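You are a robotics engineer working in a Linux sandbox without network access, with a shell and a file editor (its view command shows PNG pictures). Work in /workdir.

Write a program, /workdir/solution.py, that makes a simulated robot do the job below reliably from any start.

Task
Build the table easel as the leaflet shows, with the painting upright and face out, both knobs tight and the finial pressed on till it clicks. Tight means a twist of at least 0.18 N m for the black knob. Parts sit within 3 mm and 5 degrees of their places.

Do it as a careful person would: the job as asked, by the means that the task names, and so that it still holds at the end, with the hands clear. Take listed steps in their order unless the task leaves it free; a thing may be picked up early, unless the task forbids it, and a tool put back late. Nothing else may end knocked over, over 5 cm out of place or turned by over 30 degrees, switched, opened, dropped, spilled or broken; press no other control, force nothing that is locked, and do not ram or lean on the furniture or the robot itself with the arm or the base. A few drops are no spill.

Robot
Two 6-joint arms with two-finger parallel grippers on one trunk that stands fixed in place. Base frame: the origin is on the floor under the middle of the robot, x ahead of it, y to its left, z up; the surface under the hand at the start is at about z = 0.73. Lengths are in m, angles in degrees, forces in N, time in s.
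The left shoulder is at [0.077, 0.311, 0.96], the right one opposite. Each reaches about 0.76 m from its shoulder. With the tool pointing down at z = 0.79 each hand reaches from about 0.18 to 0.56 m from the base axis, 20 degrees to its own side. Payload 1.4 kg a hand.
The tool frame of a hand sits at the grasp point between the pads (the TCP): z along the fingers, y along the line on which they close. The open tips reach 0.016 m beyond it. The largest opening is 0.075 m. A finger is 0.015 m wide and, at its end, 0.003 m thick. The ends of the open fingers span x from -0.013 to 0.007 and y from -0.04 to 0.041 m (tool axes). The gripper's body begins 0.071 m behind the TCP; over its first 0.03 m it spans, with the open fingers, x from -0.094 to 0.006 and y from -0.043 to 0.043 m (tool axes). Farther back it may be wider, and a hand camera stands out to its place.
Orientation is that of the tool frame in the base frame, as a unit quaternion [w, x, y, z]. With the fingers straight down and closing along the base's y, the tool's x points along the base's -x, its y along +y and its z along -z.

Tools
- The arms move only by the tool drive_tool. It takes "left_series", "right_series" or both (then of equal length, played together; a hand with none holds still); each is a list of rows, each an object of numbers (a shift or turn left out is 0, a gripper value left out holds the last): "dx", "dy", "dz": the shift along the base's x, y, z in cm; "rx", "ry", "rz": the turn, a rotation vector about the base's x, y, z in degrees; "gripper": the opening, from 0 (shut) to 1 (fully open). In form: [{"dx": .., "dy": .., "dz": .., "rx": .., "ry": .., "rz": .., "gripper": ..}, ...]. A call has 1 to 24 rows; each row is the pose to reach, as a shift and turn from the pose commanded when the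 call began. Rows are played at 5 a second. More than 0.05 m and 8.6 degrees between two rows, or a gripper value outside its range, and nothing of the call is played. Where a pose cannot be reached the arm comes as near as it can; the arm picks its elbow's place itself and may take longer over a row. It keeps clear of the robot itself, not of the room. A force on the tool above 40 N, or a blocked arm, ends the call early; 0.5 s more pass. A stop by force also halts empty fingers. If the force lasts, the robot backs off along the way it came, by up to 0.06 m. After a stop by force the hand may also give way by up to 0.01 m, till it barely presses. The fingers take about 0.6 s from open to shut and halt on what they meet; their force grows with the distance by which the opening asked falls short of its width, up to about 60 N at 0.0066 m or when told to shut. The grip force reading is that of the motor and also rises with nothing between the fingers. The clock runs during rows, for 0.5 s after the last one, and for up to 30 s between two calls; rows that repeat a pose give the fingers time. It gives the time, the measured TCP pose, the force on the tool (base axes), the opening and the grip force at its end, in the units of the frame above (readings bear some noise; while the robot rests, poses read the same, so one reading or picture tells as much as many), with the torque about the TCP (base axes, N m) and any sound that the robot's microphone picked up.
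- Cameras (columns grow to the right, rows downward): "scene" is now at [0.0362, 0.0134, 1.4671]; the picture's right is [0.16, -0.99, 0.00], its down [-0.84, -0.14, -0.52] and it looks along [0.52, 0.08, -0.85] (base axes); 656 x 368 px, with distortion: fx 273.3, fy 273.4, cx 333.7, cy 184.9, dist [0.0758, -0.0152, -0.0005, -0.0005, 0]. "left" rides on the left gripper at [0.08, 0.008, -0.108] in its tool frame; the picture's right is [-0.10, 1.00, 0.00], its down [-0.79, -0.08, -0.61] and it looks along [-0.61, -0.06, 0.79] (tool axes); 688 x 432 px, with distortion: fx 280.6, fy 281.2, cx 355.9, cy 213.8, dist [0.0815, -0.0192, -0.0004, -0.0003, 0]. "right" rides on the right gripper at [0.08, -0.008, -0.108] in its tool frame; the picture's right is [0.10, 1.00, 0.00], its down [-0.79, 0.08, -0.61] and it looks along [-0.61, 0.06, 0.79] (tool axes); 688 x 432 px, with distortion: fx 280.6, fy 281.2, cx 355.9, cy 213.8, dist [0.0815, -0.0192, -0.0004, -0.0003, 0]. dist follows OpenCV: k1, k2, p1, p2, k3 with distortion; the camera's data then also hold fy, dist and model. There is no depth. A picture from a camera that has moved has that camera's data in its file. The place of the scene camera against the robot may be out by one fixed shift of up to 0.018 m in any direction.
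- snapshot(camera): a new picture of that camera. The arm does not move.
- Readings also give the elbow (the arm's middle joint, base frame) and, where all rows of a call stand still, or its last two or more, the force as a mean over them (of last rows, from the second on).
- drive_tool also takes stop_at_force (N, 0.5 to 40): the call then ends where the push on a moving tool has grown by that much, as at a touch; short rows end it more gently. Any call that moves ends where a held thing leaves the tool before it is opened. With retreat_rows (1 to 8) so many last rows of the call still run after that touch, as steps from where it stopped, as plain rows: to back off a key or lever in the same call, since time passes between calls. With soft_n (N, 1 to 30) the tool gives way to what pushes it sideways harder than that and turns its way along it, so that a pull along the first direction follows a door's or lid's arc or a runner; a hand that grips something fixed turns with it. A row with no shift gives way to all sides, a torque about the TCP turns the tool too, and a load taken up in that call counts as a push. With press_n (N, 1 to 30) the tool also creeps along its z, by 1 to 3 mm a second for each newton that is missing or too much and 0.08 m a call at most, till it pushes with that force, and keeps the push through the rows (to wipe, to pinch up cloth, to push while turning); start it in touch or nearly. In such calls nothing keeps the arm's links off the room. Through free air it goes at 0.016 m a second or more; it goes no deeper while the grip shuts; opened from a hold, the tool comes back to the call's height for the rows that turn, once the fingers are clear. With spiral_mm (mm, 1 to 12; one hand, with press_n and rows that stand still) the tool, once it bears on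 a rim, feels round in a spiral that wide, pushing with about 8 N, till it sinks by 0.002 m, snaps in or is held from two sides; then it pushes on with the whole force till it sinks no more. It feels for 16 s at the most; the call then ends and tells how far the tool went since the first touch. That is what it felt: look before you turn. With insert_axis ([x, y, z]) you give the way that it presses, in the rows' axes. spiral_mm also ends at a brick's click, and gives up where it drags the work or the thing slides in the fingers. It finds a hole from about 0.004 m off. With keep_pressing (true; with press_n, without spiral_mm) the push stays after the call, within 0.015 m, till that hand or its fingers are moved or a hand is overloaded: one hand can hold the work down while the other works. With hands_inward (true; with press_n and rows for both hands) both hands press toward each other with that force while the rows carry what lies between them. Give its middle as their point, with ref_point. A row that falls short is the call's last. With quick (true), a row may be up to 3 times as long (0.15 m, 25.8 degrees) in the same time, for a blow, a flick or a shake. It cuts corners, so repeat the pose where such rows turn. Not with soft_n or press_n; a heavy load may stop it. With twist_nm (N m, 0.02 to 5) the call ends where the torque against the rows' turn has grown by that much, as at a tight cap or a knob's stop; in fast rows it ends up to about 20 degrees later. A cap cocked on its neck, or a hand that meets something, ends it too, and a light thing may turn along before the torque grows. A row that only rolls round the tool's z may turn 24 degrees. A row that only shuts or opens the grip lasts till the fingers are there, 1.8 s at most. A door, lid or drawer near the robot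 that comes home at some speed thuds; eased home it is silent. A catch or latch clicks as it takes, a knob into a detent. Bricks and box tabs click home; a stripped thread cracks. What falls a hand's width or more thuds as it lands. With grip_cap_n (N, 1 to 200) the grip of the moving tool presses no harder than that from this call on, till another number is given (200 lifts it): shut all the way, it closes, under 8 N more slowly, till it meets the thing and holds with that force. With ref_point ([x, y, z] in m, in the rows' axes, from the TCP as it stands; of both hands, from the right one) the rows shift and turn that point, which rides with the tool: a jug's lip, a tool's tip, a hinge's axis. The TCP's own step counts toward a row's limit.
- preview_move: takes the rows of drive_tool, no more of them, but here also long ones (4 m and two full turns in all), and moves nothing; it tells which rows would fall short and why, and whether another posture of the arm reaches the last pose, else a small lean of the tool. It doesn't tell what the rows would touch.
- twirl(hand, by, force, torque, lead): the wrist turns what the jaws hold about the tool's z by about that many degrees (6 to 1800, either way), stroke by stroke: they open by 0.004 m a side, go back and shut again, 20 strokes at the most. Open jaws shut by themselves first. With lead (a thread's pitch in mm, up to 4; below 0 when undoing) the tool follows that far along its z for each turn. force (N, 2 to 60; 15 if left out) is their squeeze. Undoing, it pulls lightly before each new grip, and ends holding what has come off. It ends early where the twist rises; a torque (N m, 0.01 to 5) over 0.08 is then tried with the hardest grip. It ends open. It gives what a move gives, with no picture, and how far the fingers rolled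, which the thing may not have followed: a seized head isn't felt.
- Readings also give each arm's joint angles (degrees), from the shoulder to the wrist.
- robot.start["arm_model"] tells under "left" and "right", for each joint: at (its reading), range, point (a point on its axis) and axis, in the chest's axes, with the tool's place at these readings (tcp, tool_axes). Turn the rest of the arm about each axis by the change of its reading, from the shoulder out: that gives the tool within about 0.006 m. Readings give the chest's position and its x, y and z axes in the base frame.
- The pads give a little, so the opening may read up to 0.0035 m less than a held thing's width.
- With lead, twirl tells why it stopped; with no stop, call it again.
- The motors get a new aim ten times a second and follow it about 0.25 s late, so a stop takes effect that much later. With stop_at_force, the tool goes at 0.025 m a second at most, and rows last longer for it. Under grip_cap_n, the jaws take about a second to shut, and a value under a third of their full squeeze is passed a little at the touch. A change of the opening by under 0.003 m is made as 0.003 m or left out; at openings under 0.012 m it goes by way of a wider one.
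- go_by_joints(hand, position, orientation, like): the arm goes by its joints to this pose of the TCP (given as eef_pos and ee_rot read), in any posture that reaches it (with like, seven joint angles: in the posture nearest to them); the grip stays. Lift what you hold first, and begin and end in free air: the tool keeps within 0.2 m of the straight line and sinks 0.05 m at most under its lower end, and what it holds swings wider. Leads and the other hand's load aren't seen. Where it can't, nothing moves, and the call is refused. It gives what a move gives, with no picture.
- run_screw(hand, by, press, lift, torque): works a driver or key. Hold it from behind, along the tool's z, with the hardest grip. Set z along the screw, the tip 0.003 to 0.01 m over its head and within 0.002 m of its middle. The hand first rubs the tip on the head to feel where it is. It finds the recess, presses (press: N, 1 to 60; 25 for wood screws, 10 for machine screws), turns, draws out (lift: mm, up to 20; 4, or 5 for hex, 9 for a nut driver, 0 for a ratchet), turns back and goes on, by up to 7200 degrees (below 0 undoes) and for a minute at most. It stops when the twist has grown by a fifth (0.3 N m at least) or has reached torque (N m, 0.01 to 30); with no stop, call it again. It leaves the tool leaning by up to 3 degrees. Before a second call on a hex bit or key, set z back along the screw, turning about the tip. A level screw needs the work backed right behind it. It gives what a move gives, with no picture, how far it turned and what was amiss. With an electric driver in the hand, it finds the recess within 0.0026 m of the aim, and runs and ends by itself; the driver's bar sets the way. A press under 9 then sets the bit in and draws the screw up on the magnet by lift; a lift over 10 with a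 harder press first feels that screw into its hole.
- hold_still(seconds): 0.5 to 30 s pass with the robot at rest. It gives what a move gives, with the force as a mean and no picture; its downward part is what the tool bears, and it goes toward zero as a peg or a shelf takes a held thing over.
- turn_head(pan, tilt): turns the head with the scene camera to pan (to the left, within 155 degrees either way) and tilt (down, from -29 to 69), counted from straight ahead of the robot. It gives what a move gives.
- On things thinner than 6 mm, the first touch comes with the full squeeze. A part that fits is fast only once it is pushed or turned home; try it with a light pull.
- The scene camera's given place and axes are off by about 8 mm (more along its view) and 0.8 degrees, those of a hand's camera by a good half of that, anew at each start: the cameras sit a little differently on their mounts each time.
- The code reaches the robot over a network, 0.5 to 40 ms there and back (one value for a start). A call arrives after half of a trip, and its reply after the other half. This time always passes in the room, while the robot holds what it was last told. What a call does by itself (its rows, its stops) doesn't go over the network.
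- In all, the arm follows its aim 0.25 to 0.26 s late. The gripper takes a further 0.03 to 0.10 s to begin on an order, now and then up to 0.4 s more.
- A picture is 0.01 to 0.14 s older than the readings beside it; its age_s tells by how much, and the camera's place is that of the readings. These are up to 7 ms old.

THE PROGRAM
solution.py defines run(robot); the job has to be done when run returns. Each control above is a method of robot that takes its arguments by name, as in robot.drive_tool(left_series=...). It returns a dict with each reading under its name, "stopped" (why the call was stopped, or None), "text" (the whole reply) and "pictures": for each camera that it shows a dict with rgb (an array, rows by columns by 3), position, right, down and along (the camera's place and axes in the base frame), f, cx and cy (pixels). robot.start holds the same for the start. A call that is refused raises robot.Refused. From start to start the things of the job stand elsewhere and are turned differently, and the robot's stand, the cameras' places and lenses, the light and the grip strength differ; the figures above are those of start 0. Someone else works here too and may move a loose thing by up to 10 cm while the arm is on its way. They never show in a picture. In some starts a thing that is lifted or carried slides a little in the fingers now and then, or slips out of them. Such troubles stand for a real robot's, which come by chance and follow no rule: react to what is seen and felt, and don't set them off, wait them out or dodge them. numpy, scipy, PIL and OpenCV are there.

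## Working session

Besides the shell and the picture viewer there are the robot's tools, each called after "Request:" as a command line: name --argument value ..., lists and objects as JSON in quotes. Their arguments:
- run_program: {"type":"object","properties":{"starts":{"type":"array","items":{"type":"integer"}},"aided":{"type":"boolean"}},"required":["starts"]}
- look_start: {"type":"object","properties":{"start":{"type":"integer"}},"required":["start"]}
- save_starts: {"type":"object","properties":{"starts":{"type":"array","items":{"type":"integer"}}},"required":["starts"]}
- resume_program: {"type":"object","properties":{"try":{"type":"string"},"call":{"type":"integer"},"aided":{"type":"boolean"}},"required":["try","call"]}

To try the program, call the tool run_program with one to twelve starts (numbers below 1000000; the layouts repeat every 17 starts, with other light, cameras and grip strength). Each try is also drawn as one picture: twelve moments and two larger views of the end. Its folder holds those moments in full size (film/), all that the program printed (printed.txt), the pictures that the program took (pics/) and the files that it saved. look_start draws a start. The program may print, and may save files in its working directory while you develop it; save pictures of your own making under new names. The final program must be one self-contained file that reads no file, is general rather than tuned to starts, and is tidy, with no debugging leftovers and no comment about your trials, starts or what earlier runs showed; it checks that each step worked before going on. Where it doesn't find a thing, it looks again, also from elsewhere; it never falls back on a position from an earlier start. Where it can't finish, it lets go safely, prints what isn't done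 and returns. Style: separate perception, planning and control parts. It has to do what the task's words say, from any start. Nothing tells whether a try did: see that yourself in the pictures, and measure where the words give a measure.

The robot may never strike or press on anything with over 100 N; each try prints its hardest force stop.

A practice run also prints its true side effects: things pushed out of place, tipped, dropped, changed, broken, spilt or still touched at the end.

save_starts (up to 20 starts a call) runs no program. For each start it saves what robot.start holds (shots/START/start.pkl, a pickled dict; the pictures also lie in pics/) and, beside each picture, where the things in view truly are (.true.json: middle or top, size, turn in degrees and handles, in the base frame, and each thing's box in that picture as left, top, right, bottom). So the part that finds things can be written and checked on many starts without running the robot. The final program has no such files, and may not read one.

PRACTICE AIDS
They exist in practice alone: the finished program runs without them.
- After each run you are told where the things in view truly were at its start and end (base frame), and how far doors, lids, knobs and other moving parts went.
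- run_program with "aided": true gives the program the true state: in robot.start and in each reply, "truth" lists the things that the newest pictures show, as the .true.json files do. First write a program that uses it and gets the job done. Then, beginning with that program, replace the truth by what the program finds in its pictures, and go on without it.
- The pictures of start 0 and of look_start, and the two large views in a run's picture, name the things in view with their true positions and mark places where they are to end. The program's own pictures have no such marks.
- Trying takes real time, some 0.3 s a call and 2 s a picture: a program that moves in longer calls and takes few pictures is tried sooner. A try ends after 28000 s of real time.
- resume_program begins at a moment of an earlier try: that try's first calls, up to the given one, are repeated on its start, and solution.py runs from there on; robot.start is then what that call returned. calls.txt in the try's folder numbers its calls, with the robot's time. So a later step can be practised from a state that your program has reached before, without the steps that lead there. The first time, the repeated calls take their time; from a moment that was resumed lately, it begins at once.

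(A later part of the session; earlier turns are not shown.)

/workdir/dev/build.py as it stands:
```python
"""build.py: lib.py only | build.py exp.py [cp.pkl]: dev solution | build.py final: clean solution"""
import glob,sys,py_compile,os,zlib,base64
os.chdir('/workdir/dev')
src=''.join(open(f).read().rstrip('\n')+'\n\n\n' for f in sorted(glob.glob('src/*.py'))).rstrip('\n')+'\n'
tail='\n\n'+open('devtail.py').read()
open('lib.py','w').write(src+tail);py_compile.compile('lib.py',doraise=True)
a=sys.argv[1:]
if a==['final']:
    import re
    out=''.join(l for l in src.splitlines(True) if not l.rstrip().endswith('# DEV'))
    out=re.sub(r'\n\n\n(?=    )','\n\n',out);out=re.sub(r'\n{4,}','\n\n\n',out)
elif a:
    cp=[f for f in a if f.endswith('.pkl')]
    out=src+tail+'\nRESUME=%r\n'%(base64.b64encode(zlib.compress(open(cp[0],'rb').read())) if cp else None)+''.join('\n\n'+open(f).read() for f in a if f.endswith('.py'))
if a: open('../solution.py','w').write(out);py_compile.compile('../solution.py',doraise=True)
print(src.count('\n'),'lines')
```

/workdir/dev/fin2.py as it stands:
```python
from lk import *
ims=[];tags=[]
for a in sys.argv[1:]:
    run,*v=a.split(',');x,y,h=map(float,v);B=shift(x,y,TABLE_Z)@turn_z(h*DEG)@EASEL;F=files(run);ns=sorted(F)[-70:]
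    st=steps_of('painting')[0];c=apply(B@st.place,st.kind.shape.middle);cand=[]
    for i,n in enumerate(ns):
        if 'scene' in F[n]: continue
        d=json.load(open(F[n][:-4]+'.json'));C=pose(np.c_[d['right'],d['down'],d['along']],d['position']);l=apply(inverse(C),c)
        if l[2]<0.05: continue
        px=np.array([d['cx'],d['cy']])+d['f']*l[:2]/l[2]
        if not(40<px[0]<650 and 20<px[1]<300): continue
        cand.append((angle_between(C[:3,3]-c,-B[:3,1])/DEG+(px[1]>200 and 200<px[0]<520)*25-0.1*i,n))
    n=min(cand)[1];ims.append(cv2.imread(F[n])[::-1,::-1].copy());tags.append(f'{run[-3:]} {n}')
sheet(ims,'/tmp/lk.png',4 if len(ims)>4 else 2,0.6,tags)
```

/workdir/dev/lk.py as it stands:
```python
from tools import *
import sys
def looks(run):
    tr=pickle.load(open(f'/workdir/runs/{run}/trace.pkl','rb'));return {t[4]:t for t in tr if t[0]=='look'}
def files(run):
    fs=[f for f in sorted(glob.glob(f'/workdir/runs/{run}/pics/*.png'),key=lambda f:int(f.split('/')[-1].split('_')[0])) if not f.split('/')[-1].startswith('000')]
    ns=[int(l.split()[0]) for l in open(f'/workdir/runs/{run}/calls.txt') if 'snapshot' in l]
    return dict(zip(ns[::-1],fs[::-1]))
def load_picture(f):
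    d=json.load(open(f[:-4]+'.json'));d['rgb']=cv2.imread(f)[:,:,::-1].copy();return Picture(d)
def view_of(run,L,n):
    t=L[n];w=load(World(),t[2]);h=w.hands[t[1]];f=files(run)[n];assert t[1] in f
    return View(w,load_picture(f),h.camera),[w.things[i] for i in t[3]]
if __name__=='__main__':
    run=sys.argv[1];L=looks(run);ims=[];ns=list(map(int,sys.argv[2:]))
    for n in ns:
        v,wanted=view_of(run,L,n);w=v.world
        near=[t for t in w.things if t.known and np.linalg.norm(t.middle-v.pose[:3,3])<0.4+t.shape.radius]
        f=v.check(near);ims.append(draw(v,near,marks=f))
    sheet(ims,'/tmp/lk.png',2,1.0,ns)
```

View /tmp/lk_a.png

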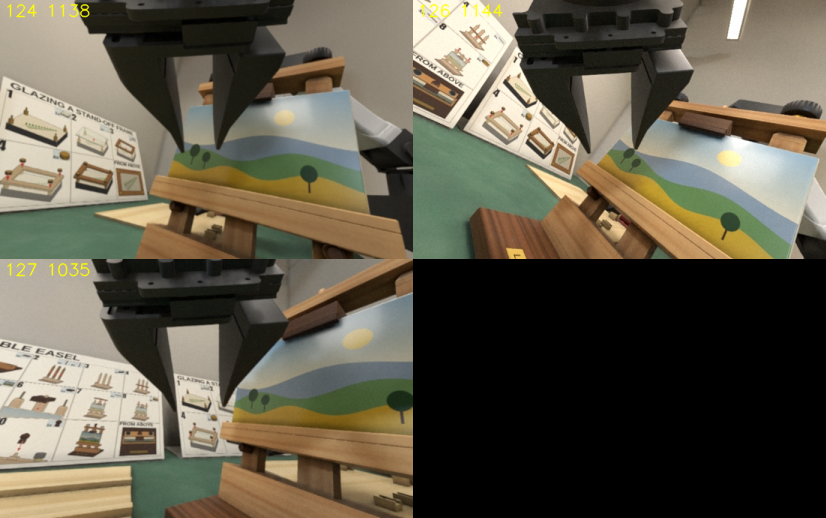

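View /tmp/lk_b.png

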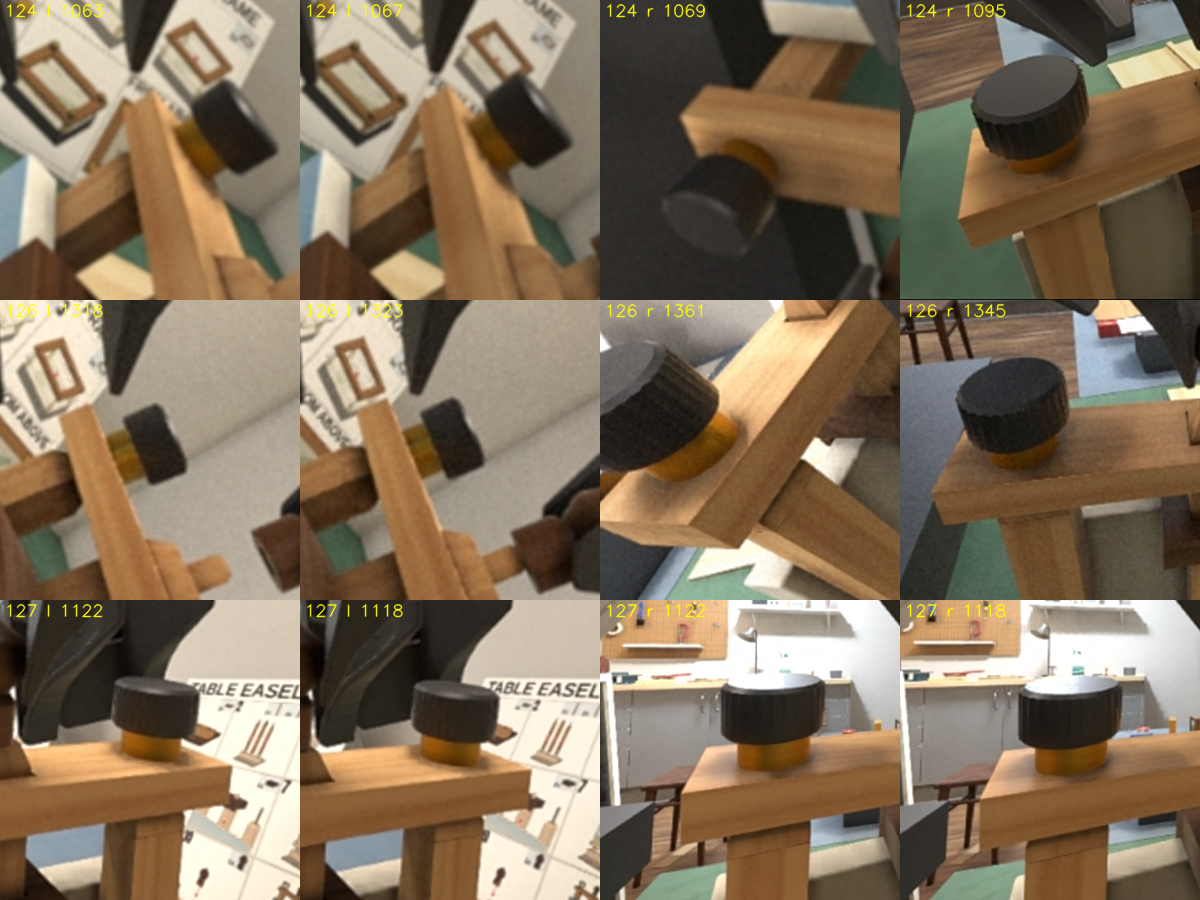

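```bash
cd /workdir/dev; python build.py final; python lint.py | grep -v "UNDEFINED .* top"; awk 'length>135' ../solution.py | wc -l; diff /tmp/final_v3.py ../solution.py; cp ../solution.py /tmp/final_v4.py; wc ../solution.py
```

```text
4203 lines
0
2990c2990
<         postures, ways = np.r_[[start], postures, postures[-1:]], np.r_[0.7 * ways[1:2], ways, ways[-1:]]
---
>         postures, ways = np.r_[[start], postures, postures[-1:]], np.r_[0.7 * ways[:2][-1:], ways, ways[-1:]]
3478a3479,3482
>     @property
>     def is_well_in(self):
>         return self.height < self.step.travel - 5 * MM
> 
3649c3653
<         if isinstance(setback, Slipped) or self.height < self.step.travel - 5 * MM and not other_lost:
---
>         if isinstance(setback, Slipped) or self.is_well_in and not other_lost:
3837a3842,3857
>     @property
>     def is_well_in(self):
>         """A knob only gets this low with the stud in its hole."""
>         return abs(self.height - (self.step.travel - 2.5 * MM)) < 1.8 * MM and np.abs(self.offsets).max() < 3.5 * MM
> 
>     def holds_a_pull(self, spin):
>         """Pulls lightly at the knob, and eases off again if the thread holds it."""
>         posture = self.hand.q
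>         self.rig.line(self.hand, self.tool_at(self.step.travel + 1.5 * HOVER, spin), 0.015, free=False)
>         self.review()
>         if self.height > self.step.travel + 2.5 * MM:
>             return False
>         self.rig.line(self.hand, self.hand.frames_at(posture)[6], 0.015, free=False)
>         self.review()
>         return True
> 
3850c3870
<                 if abs(self.height - (travel - 2.5 * MM)) < 1.8 * MM and np.abs(self.offsets).max() < 1.5 * MM:
---
>                 if self.is_well_in or self.holds_a_pull(end):
3852c3872
<                 self.stroke(end, 0, travel + 3 * MM, twist_nm=0.25)
---
>                 self.stroke(end, 0, travel + HOVER, twist_nm=0.25)
4084,4087c4104,4109
<             if not self.is_home(step, slack):
<                 self.work_at(step, self.fit)
<                 if np.linalg.norm(self.world.misplacement(step)) > 3 * MM:
<                     self.done.discard(step)
---
>             if self.is_home(step, slack):
>                 self.done.add(step)
>                 continue
>             self.work_at(step, self.fit)
>             if np.linalg.norm(self.world.misplacement(step)) > 3 * MM:
>                 self.done.discard(step)
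  4155  24212 211351 ../solution.py
```

Request:
run_program --starts '[128,129,130,131]'

```text
start 128: the program ran to its end; ended at 2082 s after 1014 calls; force stops 0; side effects: none; picture: runs/054_start128/film.png
truly, at the start (base frame, m): easel base middle [0.48, -0.126, 0.756], turned -93.0 degrees; easel upright middle [0.566, 0.021, 0.752], turned -91.0 degrees; stop peg middle [0.43, -0.297, 0.749], turned -91.0 degrees; brass collar middle [0.554, -0.558, 0.734], turned 30.0 degrees; easel upright middle [0.568, 0.075, 0.752], turned -91.0 degrees; stop peg middle [0.43, -0.347, 0.749], turned -91.0 degrees; brass collar middle [0.419, -0.454, 0.74], turned -176.0 degrees; easel mast middle [0.57, 0.131, 0.752], turned -91.0 degrees; easel ledge middle [0.567, 0.326, 0.749], turned 168.0 degrees; top rail middle [0.628, 0.186, 0.75], turned -6.0 degrees; landscape painting middle [0.528, -0.498, 0.791], turned 179.0 degrees; canvas holder middle [0.627, -0.33, 0.746], turned 89.0 degrees; black knob middle [0.416, -0.394, 0.744], turned 115.0 degrees; black knob middle [0.492, -0.407, 0.744], turned -26.0 degrees; walnut finial middle [0.552, -0.379, 0.747], turned 33.0 degrees; shipping label middle [0.383, 0.461, 0.805], turned -90.0 degrees
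truly, at the end (base frame, m): easel base middle [0.342, -0.088, 0.756], turned 155.0 degrees; easel upright middle [0.272, -0.083, 0.869], turned -25.0 degrees; brass collar middle [0.383, -0.157, 0.979], turned 136.0 degrees; easel upright middle [0.392, -0.138, 0.869], turned -25.0 degrees; stop peg middle [0.397, -0.125, 0.799], turned -32.0 degrees; easel mast middle [0.332, -0.111, 0.87], turned -25.0 degrees; easel ledge middle [0.339, -0.094, 0.815], turned 155.0 degrees; top rail middle [0.324, -0.127, 0.968], turned -24.0 degrees; landscape painting middle [0.339, -0.097, 0.874], turned 155.0 degrees; canvas holder middle [0.33, -0.114, 0.931], turned 156.0 degrees; black knob middle [0.382, -0.159, 0.992], turned 176.0 degrees; black knob middle [0.263, -0.104, 0.992], turned 57.0 degrees; walnut finial middle [0.321, -0.133, 1.001], turned 179.0 degrees; shipping label middle [0.383, 0.461, 0.805], turned -90.0 degrees; label feeder middle [0.409, 0.461, 0.767], turned -90.0 degrees; red tape gun middle [0.447, 0.605, 0.759], turned 2.0 degrees
right peg: the right peg is not at its place
The easel is built.

start 129: the program ran to its end; ended at 2092 s after 1014 calls; force stops 0; side effects: none; picture: runs/054_start129/film.png
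truly, at the start (base frame, m): easel base middle [0.473, 0.02, 0.756], turned 100.0 degrees; easel upright middle [0.589, 0.195, 0.752], turned -87.0 degrees; stop peg middle [0.483, -0.159, 0.749], turned -90.0 degrees; brass collar middle [0.424, -0.219, 0.734], turned 77.0 degrees; easel upright middle [0.586, 0.249, 0.752], turned -87.0 degrees; stop peg middle [0.483, -0.209, 0.749], turned -90.0 degrees; brass collar middle [0.434, -0.329, 0.739], turned 78.0 degrees; easel mast middle [0.584, 0.305, 0.752], turned -87.0 degrees; easel ledge middle [0.654, 0.487, 0.751], turned -167.0 degrees; top rail middle [0.617, 0.381, 0.751], turned -174.0 degrees; landscape painting middle [0.583, -0.359, 0.791], turned 180.0 degrees; canvas holder middle [0.68, -0.189, 0.746], turned 90.0 degrees; black knob middle [0.608, -0.231, 0.744], turned -62.0 degrees; black knob middle [0.585, -0.296, 0.744], turned -48.0 degrees; walnut finial middle [0.633, -0.319, 0.747], turned 91.0 degrees; shipping label middle [0.433, 0.611, 0.805], turned -90.0 degrees
truly, at the end (base frame, m): easel base middle [0.356, -0.004, 0.756], turned 167.0 degrees; easel upright middle [0.415, -0.043, 0.869], turned -13.0 degrees; stop peg middle [0.418, -0.031, 0.799], turned -27.0 degrees; easel upright middle [0.287, -0.013, 0.869], turned 167.0 degrees; easel mast middle [0.351, -0.028, 0.87], turned 167.0 degrees; easel ledge middle [0.355, -0.011, 0.815], turned 167.0 degrees; top rail middle [0.347, -0.046, 0.968], turned 167.0 degrees; landscape painting middle [0.356, -0.013, 0.874], turned 167.0 degrees; canvas holder middle [0.35, -0.032, 0.931], turned 167.0 degrees; black knob middle [0.282, -0.036, 0.992], turned 65.0 degrees; black knob middle [0.41, -0.065, 0.992], turned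 19.0 degrees; walnut finial middle [0.345, -0.052, 1.001], turned -116.0 degrees; shipping label middle [0.433, 0.611, 0.805], turned -90.0 degrees; label feeder middle [0.459, 0.611, 0.767], turned -90.0 degrees; red team shirt middle [0.566, -0.539, 0.765], its own corners (two of the hem, then the upper outer ends) [[0.486, -0.533, 0.732], [0.565, -0.513, 0.731], [0.584, -0.637, 0.731], [0.506, -0.466, 0.733]], the middle of its top edge [0.658, -0.591, 0.732], 18% lying open; ribbed parts board middle [0.578, 0.323, 0.737], turned -87.0 degrees
ledge: the ledge had to be pushed within reach
The easel is built.

start 130: the program ran to its end; ended at 2504 s after 1227 calls; force stops 0; side effects: none; picture: runs/054_start130/film.png
truly, at the start (base frame, m): easel base middle [0.544, 0.04, 0.756], turned -88.0 degrees; easel upright middle [0.577, 0.199, 0.752], turned -89.0 degrees; stop peg middle [0.483, -0.159, 0.749], turned -90.0 degrees; brass collar middle [0.54, -0.229, 0.74], turned -132.0 degrees; easel upright middle [0.576, 0.253, 0.752], turned -89.0 degrees; stop peg middle [0.483, -0.209, 0.749], turned -90.0 degrees; brass collar middle [0.56, -0.292, 0.74], turned -147.0 degrees; easel mast middle [0.577, 0.309, 0.752], turned -89.0 degrees; easel ledge middle [0.635, 0.444, 0.753], turned 173.0 degrees; top rail middle [0.57, 0.372, 0.751], turned 1.0 degrees; landscape painting middle [0.583, -0.359, 0.791], turned 180.0 degrees; canvas holder middle [0.68, -0.189, 0.746], turned 90.0 degrees; black knob middle [0.545, -0.407, 0.742], turned -81.0 degrees; black knob middle [0.635, -0.27, 0.744], turned 77.0 degrees; walnut finial middle [0.636, -0.319, 0.747], turned 141.0 degrees; shipping label middle [0.433, 0.611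, 0.805], turned -90.0 degrees
truly, at the end (base frame, m): easel base middle [0.438, 0.029, 0.756], turned 173.0 degrees; easel upright middle [0.5, -0.003, 0.869], turned 173.0 degrees; stop peg middle [0.501, 0.009, 0.799], turned 159.0 degrees; easel upright middle [0.369, 0.012, 0.869], turned 173.0 degrees; easel mast middle [0.434, 0.004, 0.87], turned 173.0 degrees; easel ledge middle [0.437, 0.022, 0.815], turned 173.0 degrees; top rail middle [0.432, -0.014, 0.968], turned -7.0 degrees; landscape painting middle [0.436, 0.02, 0.874], turned 173.0 degrees; canvas holder middle [0.434, 0.0, 0.931], turned 173.0 degrees; black knob middle [0.496, -0.025, 0.992], turned 56.0 degrees; black knob middle [0.367, -0.01, 0.992], turned 153.0 degrees; walnut finial middle [0.431, -0.02, 1.001], turned 111.0 degrees; shipping label middle [0.433, 0.611, 0.805], turned -90.0 degrees; label feeder middle [0.459, 0.611, 0.767], turned -90.0 degrees; red team shirt middle [0.566, -0.539, 0.765], its own corners (two of the hem, then the upper outer ends) [[0.486, -0.533, 0.732], [0.565, -0.513, 0.731], [0.584, -0.637, 0.731], [0.506, -0.466, 0.733]], the middle of its top edge [0.658, -0.591, 0.732], 18% lying open; ribbed parts board middle [0.571, 0.327, 0.737], turned -89.0 degrees
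base: the knob was not found
base: the base slipped out of the fingers
left knob: the knob is not where it was
The easel is built.

start 131: the program ran to its end; ended at 2178 s after 1017 calls; force stops 0; side effects: none; picture: runs/054_start131/film.png
truly, at the start (base frame, m): easel base middle [0.453, 0.021, 0.756], turned -86.0 degrees; easel upright middle [0.544, 0.168, 0.752], turned -90.0 degrees; stop peg middle [0.438, -0.153, 0.749], turned -93.0 degrees; brass collar middle [0.409, -0.289, 0.74], turned 146.0 degrees; easel upright middle [0.545, 0.222, 0.752], turned -90.0 degrees; stop peg middle [0.436, -0.203, 0.749], turned -93.0 degrees; brass collar middle [0.497, -0.315, 0.74], turned -72.0 degrees; easel mast middle [0.546, 0.278, 0.752], turned -90.0 degrees; easel ledge middle [0.616, 0.458, 0.749], turned -24.0 degrees; top rail middle [0.479, 0.424, 0.743], turned 92.0 degrees; landscape painting middle [0.528, -0.357, 0.791], turned 177.0 degrees; canvas holder middle [0.633, -0.192, 0.746], turned 87.0 degrees; black knob middle [0.564, -0.293, 0.744], turned -113.0 degrees; black knob middle [0.393, -0.374, 0.744], turned 126.0 degrees; walnut finial middle [0.561, -0.222, 0.747], turned 72.0 degrees; shipping label middle [0.383, 0.611, 0.805], turned -90.0 degrees
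truly, at the end (base frame, m): easel base middle [0.415, 0.006, 0.756], turned -171.0 degrees; easel upright middle [0.484, -0.008, 0.869], turned -171.0 degrees; stop peg middle [0.482, 0.004, 0.798], turned -164.0 degrees; brass collar middle [0.357, -0.05, 0.979], turned -119.0 degrees; easel upright middle [0.354, -0.029, 0.869], turned -171.0 degrees; stop peg middle [0.352, -0.016, 0.799], turned -169.0 degrees; easel mast middle [0.419, -0.019, 0.87], turned -171.0 degrees; easel ledge middle [0.416, -0.001, 0.815], turned -171.0 degrees; top rail middle [0.422, -0.037, 0.968], turned 9.0 degrees; landscape painting middle [0.415, -0.003, 0.874], turned -171.0 degrees; canvas holder middle [0.42, -0.022, 0.931], turned -171.0 degrees; black knob middle [0.358, -0.052, 0.992], turned 24.0 degrees; black knob middle [0.487, -0.031, 0.992], turned -99.0 degrees; walnut finial middle [0.423, -0.043, 1.001], turned -159.0 degrees; shipping label middle [0.383, 0.611, 0.805], turned -90.0 degrees; label feeder middle [0.409, 0.611, 0.767], turned -90.0 degrees
holder: the holder is not where it was
The easel is built.
```

```bash
cd /workdir/dev; A="054_start128,0.342,-0.088,155 054_start129,0.356,-0.004,167 054_start130,0.438,0.029,173 054_start131,0.415,0.006,-171"; python fin2.py $A; cp /tmp/lk.png /tmp/lk_a.png; python fin.py $A; cp /tmp/lk.png /tmp/lk_b.png; ls ../runs/054_start128; for s in 128 129 130 131; do cat ../runs/054_start$s/printed.txt; done
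```

```text
calls.txt
film
film.png
pics
printed.txt
solution.py
right peg: the right peg is not at its place
The easel is built.
ledge: the ledge had to be pushed within reach
The easel is built.
base: the knob was not found
base: the base slipped out of the fingers
left knob: the knob is not where it was
The easel is built.
holder: the holder is not where it was
The easel is built.
```

View /tmp/lk_a.png

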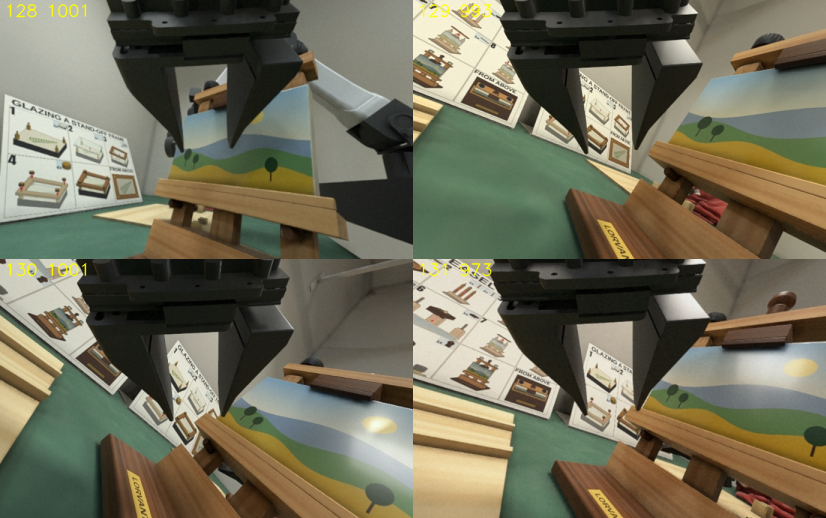

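View /tmp/lk_b.png

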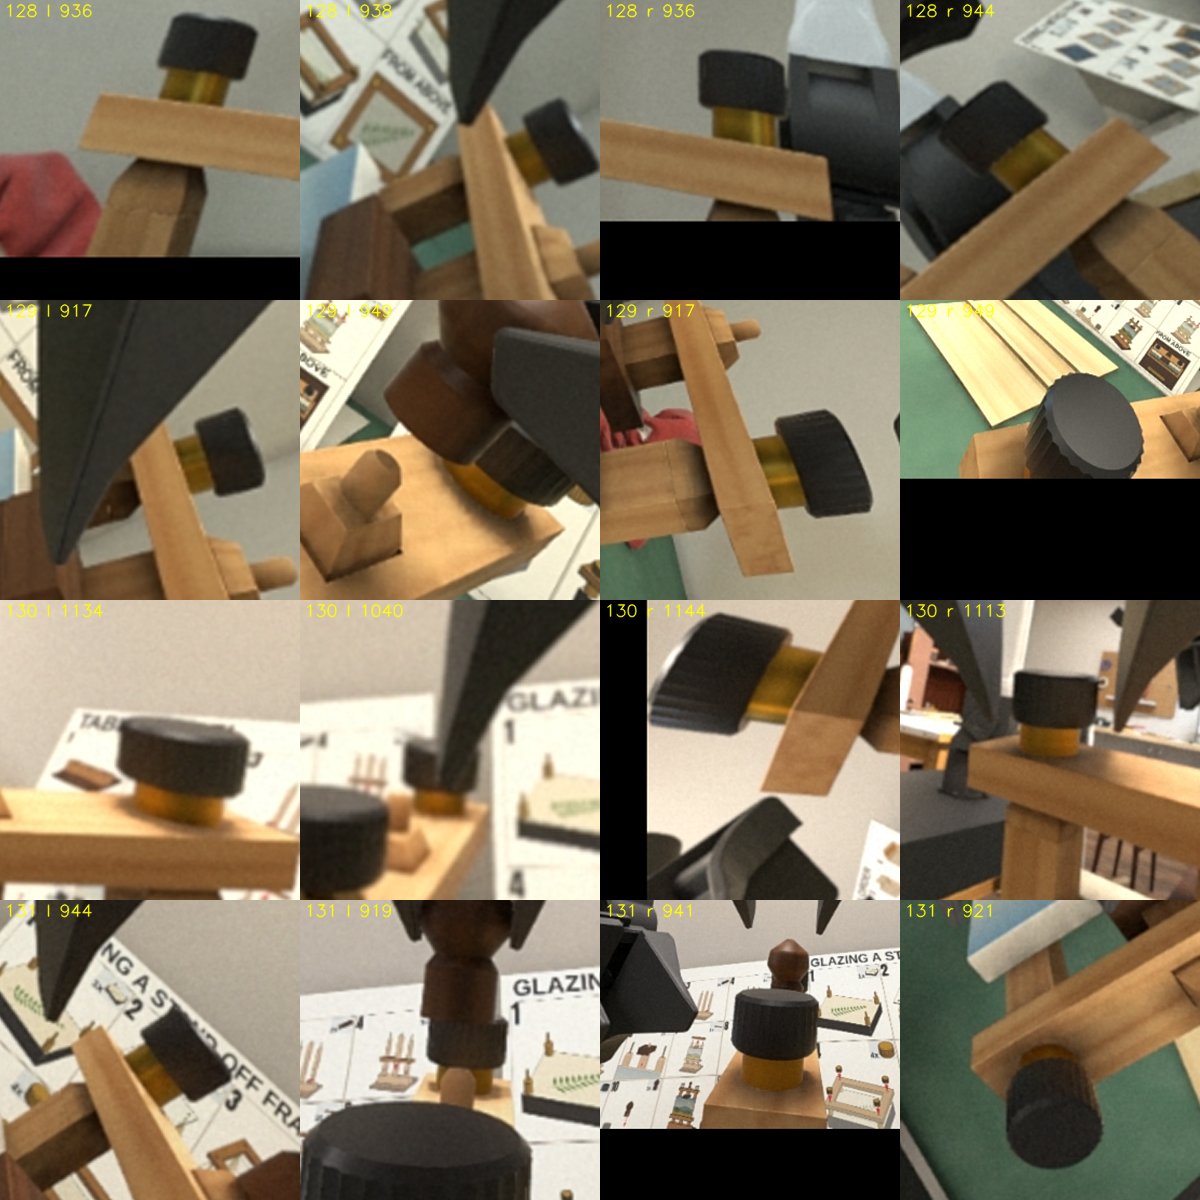

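Request:
run_program --starts '[132,133,134,135]'

```text
start 132: the program ran to its end; ended at 2135 s after 1085 calls; force stops 0; side effects: none; picture: runs/055_start132/film.png
truly, at the start (base frame, m): easel base middle [0.455, -0.029, 0.756], turned -88.0 degrees; easel upright middle [0.566, 0.131, 0.752], turned -83.0 degrees; stop peg middle [0.435, -0.189, 0.749], turned -92.0 degrees; brass collar middle [0.51, -0.192, 0.74], turned -92.0 degrees; easel upright middle [0.56, 0.185, 0.752], turned -83.0 degrees; stop peg middle [0.433, -0.239, 0.749], turned -92.0 degrees; brass collar middle [0.517, -0.285, 0.74], turned -152.0 degrees; easel mast middle [0.555, 0.241, 0.752], turned -83.0 degrees; easel ledge middle [0.553, 0.411, 0.754], turned -145.0 degrees; top rail middle [0.541, 0.302, 0.751], turned 7.0 degrees; landscape painting middle [0.528, -0.393, 0.791], turned 178.0 degrees; canvas holder middle [0.631, -0.226, 0.746], turned 88.0 degrees; black knob middle [0.579, -0.288, 0.744], turned 78.0 degrees; black knob middle [0.509, -0.456, 0.738], turned 62.0 degrees; walnut finial middle [0.327, -0.283, 0.741], turned 16.0 degrees; shipping label middle [0.383, 0.561, 0.805], turned -90.0 degrees
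truly, at the end (base frame, m): easel base middle [0.402, -0.025, 0.756], turned 179.0 degrees; easel upright middle [0.468, -0.05, 0.869], turned 180.0 degrees; stop peg middle [0.468, -0.038, 0.799], turned -179.0 degrees; easel upright middle [0.336, -0.049, 0.869], turned 179.0 degrees; brass collar middle [0.468, -0.071, 0.979], turned -82.0 degrees; easel mast middle [0.402, -0.05, 0.87], turned 179.0 degrees; easel ledge middle [0.403, -0.032, 0.815], turned 179.0 degrees; top rail middle [0.401, -0.068, 0.968], turned -1.0 degrees; landscape painting middle [0.403, -0.034, 0.874], turned 179.0 degrees; canvas holder middle [0.402, -0.054, 0.931], turned 179.0 degrees; black knob middle [0.468, -0.073, 0.992], turned 115.0 degrees; black knob middle [0.336, -0.071, 0.992], turned -178.0 degrees; walnut finial middle [0.401, -0.074, 1.001], turned 177.0 degrees; shipping label middle [0.383, 0.561, 0.805], turned -90.0 degrees; label feeder middle [0.409, 0.561, 0.767], turned -90.0 degrees; red team shirt middle [0.516, -0.589, 0.765], its own corners (two of the hem, then the upper outer ends) [[0.436, -0.583, 0.732], [0.515, -0.563, 0.731], [0.534, -0.687, 0.731], [0.456, -0.516, 0.733]], the middle of its top edge [0.608, -0.641, 0.732], 18% lying open
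The easel is built.

start 133: the program ran to its end; ended at 2287 s after 1104 calls; force stops 0; side effects: none; picture: runs/055_start133/film.png
truly, at the start (base frame, m): easel base middle [0.5, 0.068, 0.756], turned -90.0 degrees; easel upright middle [0.562, 0.225, 0.752], turned -88.0 degrees; stop peg middle [0.432, -0.092, 0.749], turned -91.0 degrees; brass collar middle [0.523, -0.228, 0.74], turned -159.0 degrees; easel upright middle [0.561, 0.279, 0.752], turned -88.0 degrees; stop peg middle [0.431, -0.142, 0.749], turned -91.0 degrees; easel mast middle [0.56, 0.335, 0.752], turned -88.0 degrees; easel ledge middle [0.539, 0.5, 0.754], turned -24.0 degrees; top rail middle [0.551, 0.397, 0.751], turned 2.0 degrees; landscape painting middle [0.527, -0.294, 0.791], turned 179.0 degrees; canvas holder middle [0.628, -0.126, 0.746], turned 89.0 degrees; black knob middle [0.387, -0.221, 0.744], turned 134.0 degrees; black knob middle [0.448, -0.358, 0.738], turned 21.0 degrees; walnut finial middle [0.523, -0.167, 0.747], turned 75.0 degrees; fittings board middle [0.529, -0.194, 0.745], turned -91.0 degrees; red team shirt middle [0.516, -0.489, 0.765], its own corners (two of the hem, then the upper outer ends) [[0.436, -0.483, 0.732], [0.515, -0.463, 0.731], [0.534, -0.587, 0.731], [0.456, -0.416, 0.733]], the middle of its top edge [0.608, -0.541, 0.732], 18% lying open
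truly, at the end (base frame, m): easel base middle [0.402, 0.062, 0.756], turned 179.0 degrees; easel upright middle [0.336, 0.039, 0.869], turned 179.0 degrees; stop peg middle [0.468, 0.049, 0.799], turned 172.0 degrees; easel upright middle [0.468, 0.037, 0.869], turned 179.0 degrees; easel mast middle [0.402, 0.037, 0.87], turned 179.0 degrees; easel ledge middle [0.403, 0.055, 0.815], turned 179.0 degrees; top rail middle [0.402, 0.019, 0.968], turned -1.0 degrees; landscape painting middle [0.403, 0.053, 0.874], turned 179.0 degrees; canvas holder middle [0.402, 0.033, 0.931], turned 179.0 degrees; black knob middle [0.467, 0.015, 0.992], turned 145.0 degrees; black knob middle [0.336, 0.017, 0.992], turned 60.0 degrees; walnut finial middle [0.402, 0.013, 1.001], turned -141.0 degrees; shipping label middle [0.383, 0.661, 0.805], turned -90.0 degrees; red team shirt middle [0.516, -0.489, 0.765], its own corners (two of the hem, then the upper outer ends) [[0.436, -0.483, 0.732], [0.515, -0.463, 0.731], [0.534, -0.587, 0.731], [0.456, -0.416, 0.733]], the middle of its top edge [0.608, -0.541, 0.732], 18% lying open; label feeder middle [0.409, 0.661, 0.767], turned -90.0 degrees; ribbed parts board middle [0.553, 0.352, 0.737], turned -88.0 degrees
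holder: the holder is not where it was
left knob: the right arm cannot reach that far
The easel is built.

start 134: the program ran to its end; ended at 2172 s after 1055 calls; force stops 0; side effects: none; picture: runs/055_start134/film.png
truly, at the start (base frame, m): easel base middle [0.391, 0.157, 0.756], turned 13.0 degrees; easel upright middle [0.538, 0.309, 0.752], turned -90.0 degrees; stop peg middle [0.433, -0.009, 0.749], turned -90.0 degrees; brass collar middle [0.539, -0.03, 0.74], turned 0.0 degrees; easel upright middle [0.538, 0.363, 0.752], turned -90.0 degrees; stop peg middle [0.433, -0.059, 0.749], turned -90.0 degrees; brass collar middle [0.38, -0.046, 0.738], turned -57.0 degrees; easel mast middle [0.538, 0.419, 0.752], turned -90.0 degrees; easel ledge middle [0.58, 0.573, 0.754], turned 4.0 degrees; top rail middle [0.633, 0.494, 0.747], turned 177.0 degrees; landscape painting middle [0.533, -0.209, 0.791], turned 180.0 degrees; canvas holder middle [0.63, -0.039, 0.746], turned 90.0 degrees; black knob middle [0.38, -0.249, 0.742], turned -179.0 degrees; black knob middle [0.561, 0.017, 0.744], turned 114.0 degrees; walnut finial middle [0.562, -0.282, 0.741], turned -96.0 degrees; red team shirt middle [0.516, -0.389, 0.765], its own corners (two of the hem, then the upper outer ends) [[0.436, -0.383, 0.732], [0.515, -0.363, 0.731], [0.534, -0.487, 0.731], [0.456, -0.316, 0.733]], the middle of its top edge [0.608, -0.441, 0.732], 18% lying open
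truly, at the end (base frame, m): easel base middle [0.35, 0.147, 0.756], turned -179.0 degrees; easel upright middle [0.285, 0.122, 0.869], turned 0.0 degrees; stop peg middle [0.416, 0.135, 0.799], turned -177.0 degrees; easel upright middle [0.416, 0.123, 0.869], turned 0.0 degrees; stop peg middle [0.284, 0.134, 0.799], turned -174.0 degrees; easel mast middle [0.35, 0.122, 0.87], turned -179.0 degrees; easel ledge middle [0.351, 0.14, 0.815], turned -180.0 degrees; top rail middle [0.351, 0.104, 0.968], turned -179.0 degrees; landscape painting middle [0.352, 0.138, 0.874], turned -180.0 degrees; canvas holder middle [0.351, 0.118, 0.93], turned -179.0 degrees; black knob middle [0.285, 0.099, 0.992], turned -85.0 degrees; black knob middle [0.416, 0.101, 0.992], turned 152.0 degrees; walnut finial middle [0.351, 0.097, 1.001], turned 127.0 degrees; red team shirt middle [0.516, -0.389, 0.765], its own corners (two of the hem, then the upper outer ends) [[0.436, -0.383, 0.732], [0.515, -0.363, 0.731], [0.534, -0.487, 0.731], [0.456, -0.316, 0.733]], the middle of its top edge [0.608, -0.441, 0.732], 18% lying open; ribbed parts board middle [0.545, 0.442, 0.737], turned -92.0 degrees; shipping label middle [0.383, 0.761, 0.805], turned -90.0 degrees
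ledge: the right arm did not get where it was sent
The easel is built.

start 135: the program ran to its end; ended at 2152 s after 1074 calls; force stops 0; side effects: none; picture: runs/055_start135/film.png
truly, at the start (base frame, m): easel base middle [0.475, 0.082, 0.756], turned -100.0 degrees; easel upright middle [0.522, 0.249, 0.752], turned -91.0 degrees; stop peg middle [0.413, -0.137, 0.749], turned -83.0 degrees; brass collar middle [0.482, -0.185, 0.74], turned 146.0 degrees; easel upright middle [0.523, 0.303, 0.752], turned -91.0 degrees; stop peg middle [0.419, -0.186, 0.749], turned -83.0 degrees; brass collar middle [0.485, -0.237, 0.74], turned -115.0 degrees; easel mast middle [0.526, 0.359, 0.752], turned -91.0 degrees; easel ledge middle [0.553, 0.525, 0.754], turned 16.0 degrees; top rail middle [0.521, 0.423, 0.751], turned -1.0 degrees; landscape painting middle [0.536, -0.323, 0.791], turned -173.0 degrees; canvas holder middle [0.612, -0.143, 0.746], turned 97.0 degrees; black knob middle [0.55, -0.278, 0.744], turned -160.0 degrees; black knob middle [0.546, -0.099, 0.744], turned 6.0 degrees; walnut finial middle [0.488, -0.299, 0.747], turned -83.0 degrees; red team shirt middle [0.516, -0.489, 0.765], its own corners (two of the hem, then the upper outer ends) [[0.436, -0.483, 0.732], [0.515, -0.463, 0.731], [0.534, -0.587, 0.731], [0.456, -0.416, 0.733]], the middle of its top edge [0.608, -0.541, 0.732], 18% lying open
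truly, at the end (base frame, m): easel base middle [0.437, 0.032, 0.756], turned -168.0 degrees; easel upright middle [0.378, -0.006, 0.869], turned -168.0 degrees; stop peg middle [0.504, 0.034, 0.799], turned -160.0 degrees; easel upright middle [0.506, 0.021, 0.869], turned -168.0 degrees; stop peg middle [0.375, 0.008, 0.799], turned -175.0 degrees; brass collar middle [0.51, 0.0, 0.979], turned -38.0 degrees; easel mast middle [0.442, 0.007, 0.87], turned -168.0 degrees; easel ledge middle [0.438, 0.025, 0.815], turned -168.0 degrees; top rail middle [0.446, -0.011, 0.968], turned 12.0 degrees; landscape painting middle [0.439, 0.023, 0.874], turned -168.0 degrees; canvas holder middle [0.443, 0.003, 0.931], turned -168.0 degrees; black knob middle [0.383, -0.029, 0.992], turned -111.0 degrees; black knob middle [0.511, -0.001, 0.992], turned 21.0 degrees; walnut finial middle [0.447, -0.017, 1.001], turned 135.0 degrees; shipping label middle [0.383, 0.661, 0.805], turned -90.0 degrees; red team shirt middle [0.516, -0.489, 0.765], its own corners (two of the hem, then the upper outer ends) [[0.436, -0.483, 0.732], [0.515, -0.463, 0.731], [0.534, -0.587, 0.731], [0.456, -0.416, 0.733]], the middle of its top edge [0.608, -0.541, 0.732], 18% lying open
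finial: the finial had to be pushed within reach
The easel is built.
```

```bash
cd /workdir/dev; A="055_start132,0.402,-0.025,179 055_start133,0.402,0.062,179 055_start134,0.35,0.147,-179 055_start135,0.437,0.032,-168"; python fin2.py $A; cp /tmp/lk.png /tmp/lk_a.png; python fin.py $A; cp /tmp/lk.png /tmp/lk_b.png; for s in 132 133 134 135; do cat ../runs/055_start$s/printed.txt; done; cmp ../solution.py ../runs/055_start135/solution.py && echo same; grep -n -E "open\(|np\.load|pickle|imwrite|imread|truth|start [0-9]|trial|TODO|debug" ../solution.py | head; grep -n "^import\|^from" ../solution.py; grep -n "print(" ../solution.py; for r in 054_start128 054_start129 054_start130 054_start131 055_start132 055_start133 055_start134 055_start135; do echo $r $(grep -c -i "click" ../runs/$r/calls.txt) $(grep -c -i "thud" ../runs/$r/calls.txt); done; tail -3 ../runs/055_start135/calls.txt | cut -c1-250
```

```text
The easel is built.
holder: the holder is not where it was
left knob: the right arm cannot reach that far
The easel is built.
ledge: the right arm did not get where it was sent
The easel is built.
finial: the finial had to be pushed within reach
The easel is built.
same
1:import collections
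2:import contextlib
3:import functools
4:import itertools
5:import math
6:import re
7:from dataclasses import dataclass, field
9:import cv2
10:import numpy as np
11:from scipy.linalg import block_diag
12:from scipy.ndimage import distance_transform_edt
13:from scipy.spatial import ConvexHull, cKDTree
14:from scipy.spatial.transform import Rotation
4092:                print(f"{step.name}: {setback}")
4149:                print(f"Giving up: {trouble}")
4151:        print("Not done: " + ", ".join(undone) if undone else "The easel is built.")
054_start128 0 0
054_start129 0 0
054_start130 0 0
054_start131 0 0
055_start132 0 0
055_start133 0 0
055_start134 0 0
055_start135 0 0
1072 2144.0 s snapshot
1073 2148.2 s drive_tool
1074 2152.4 s drive_tool
```

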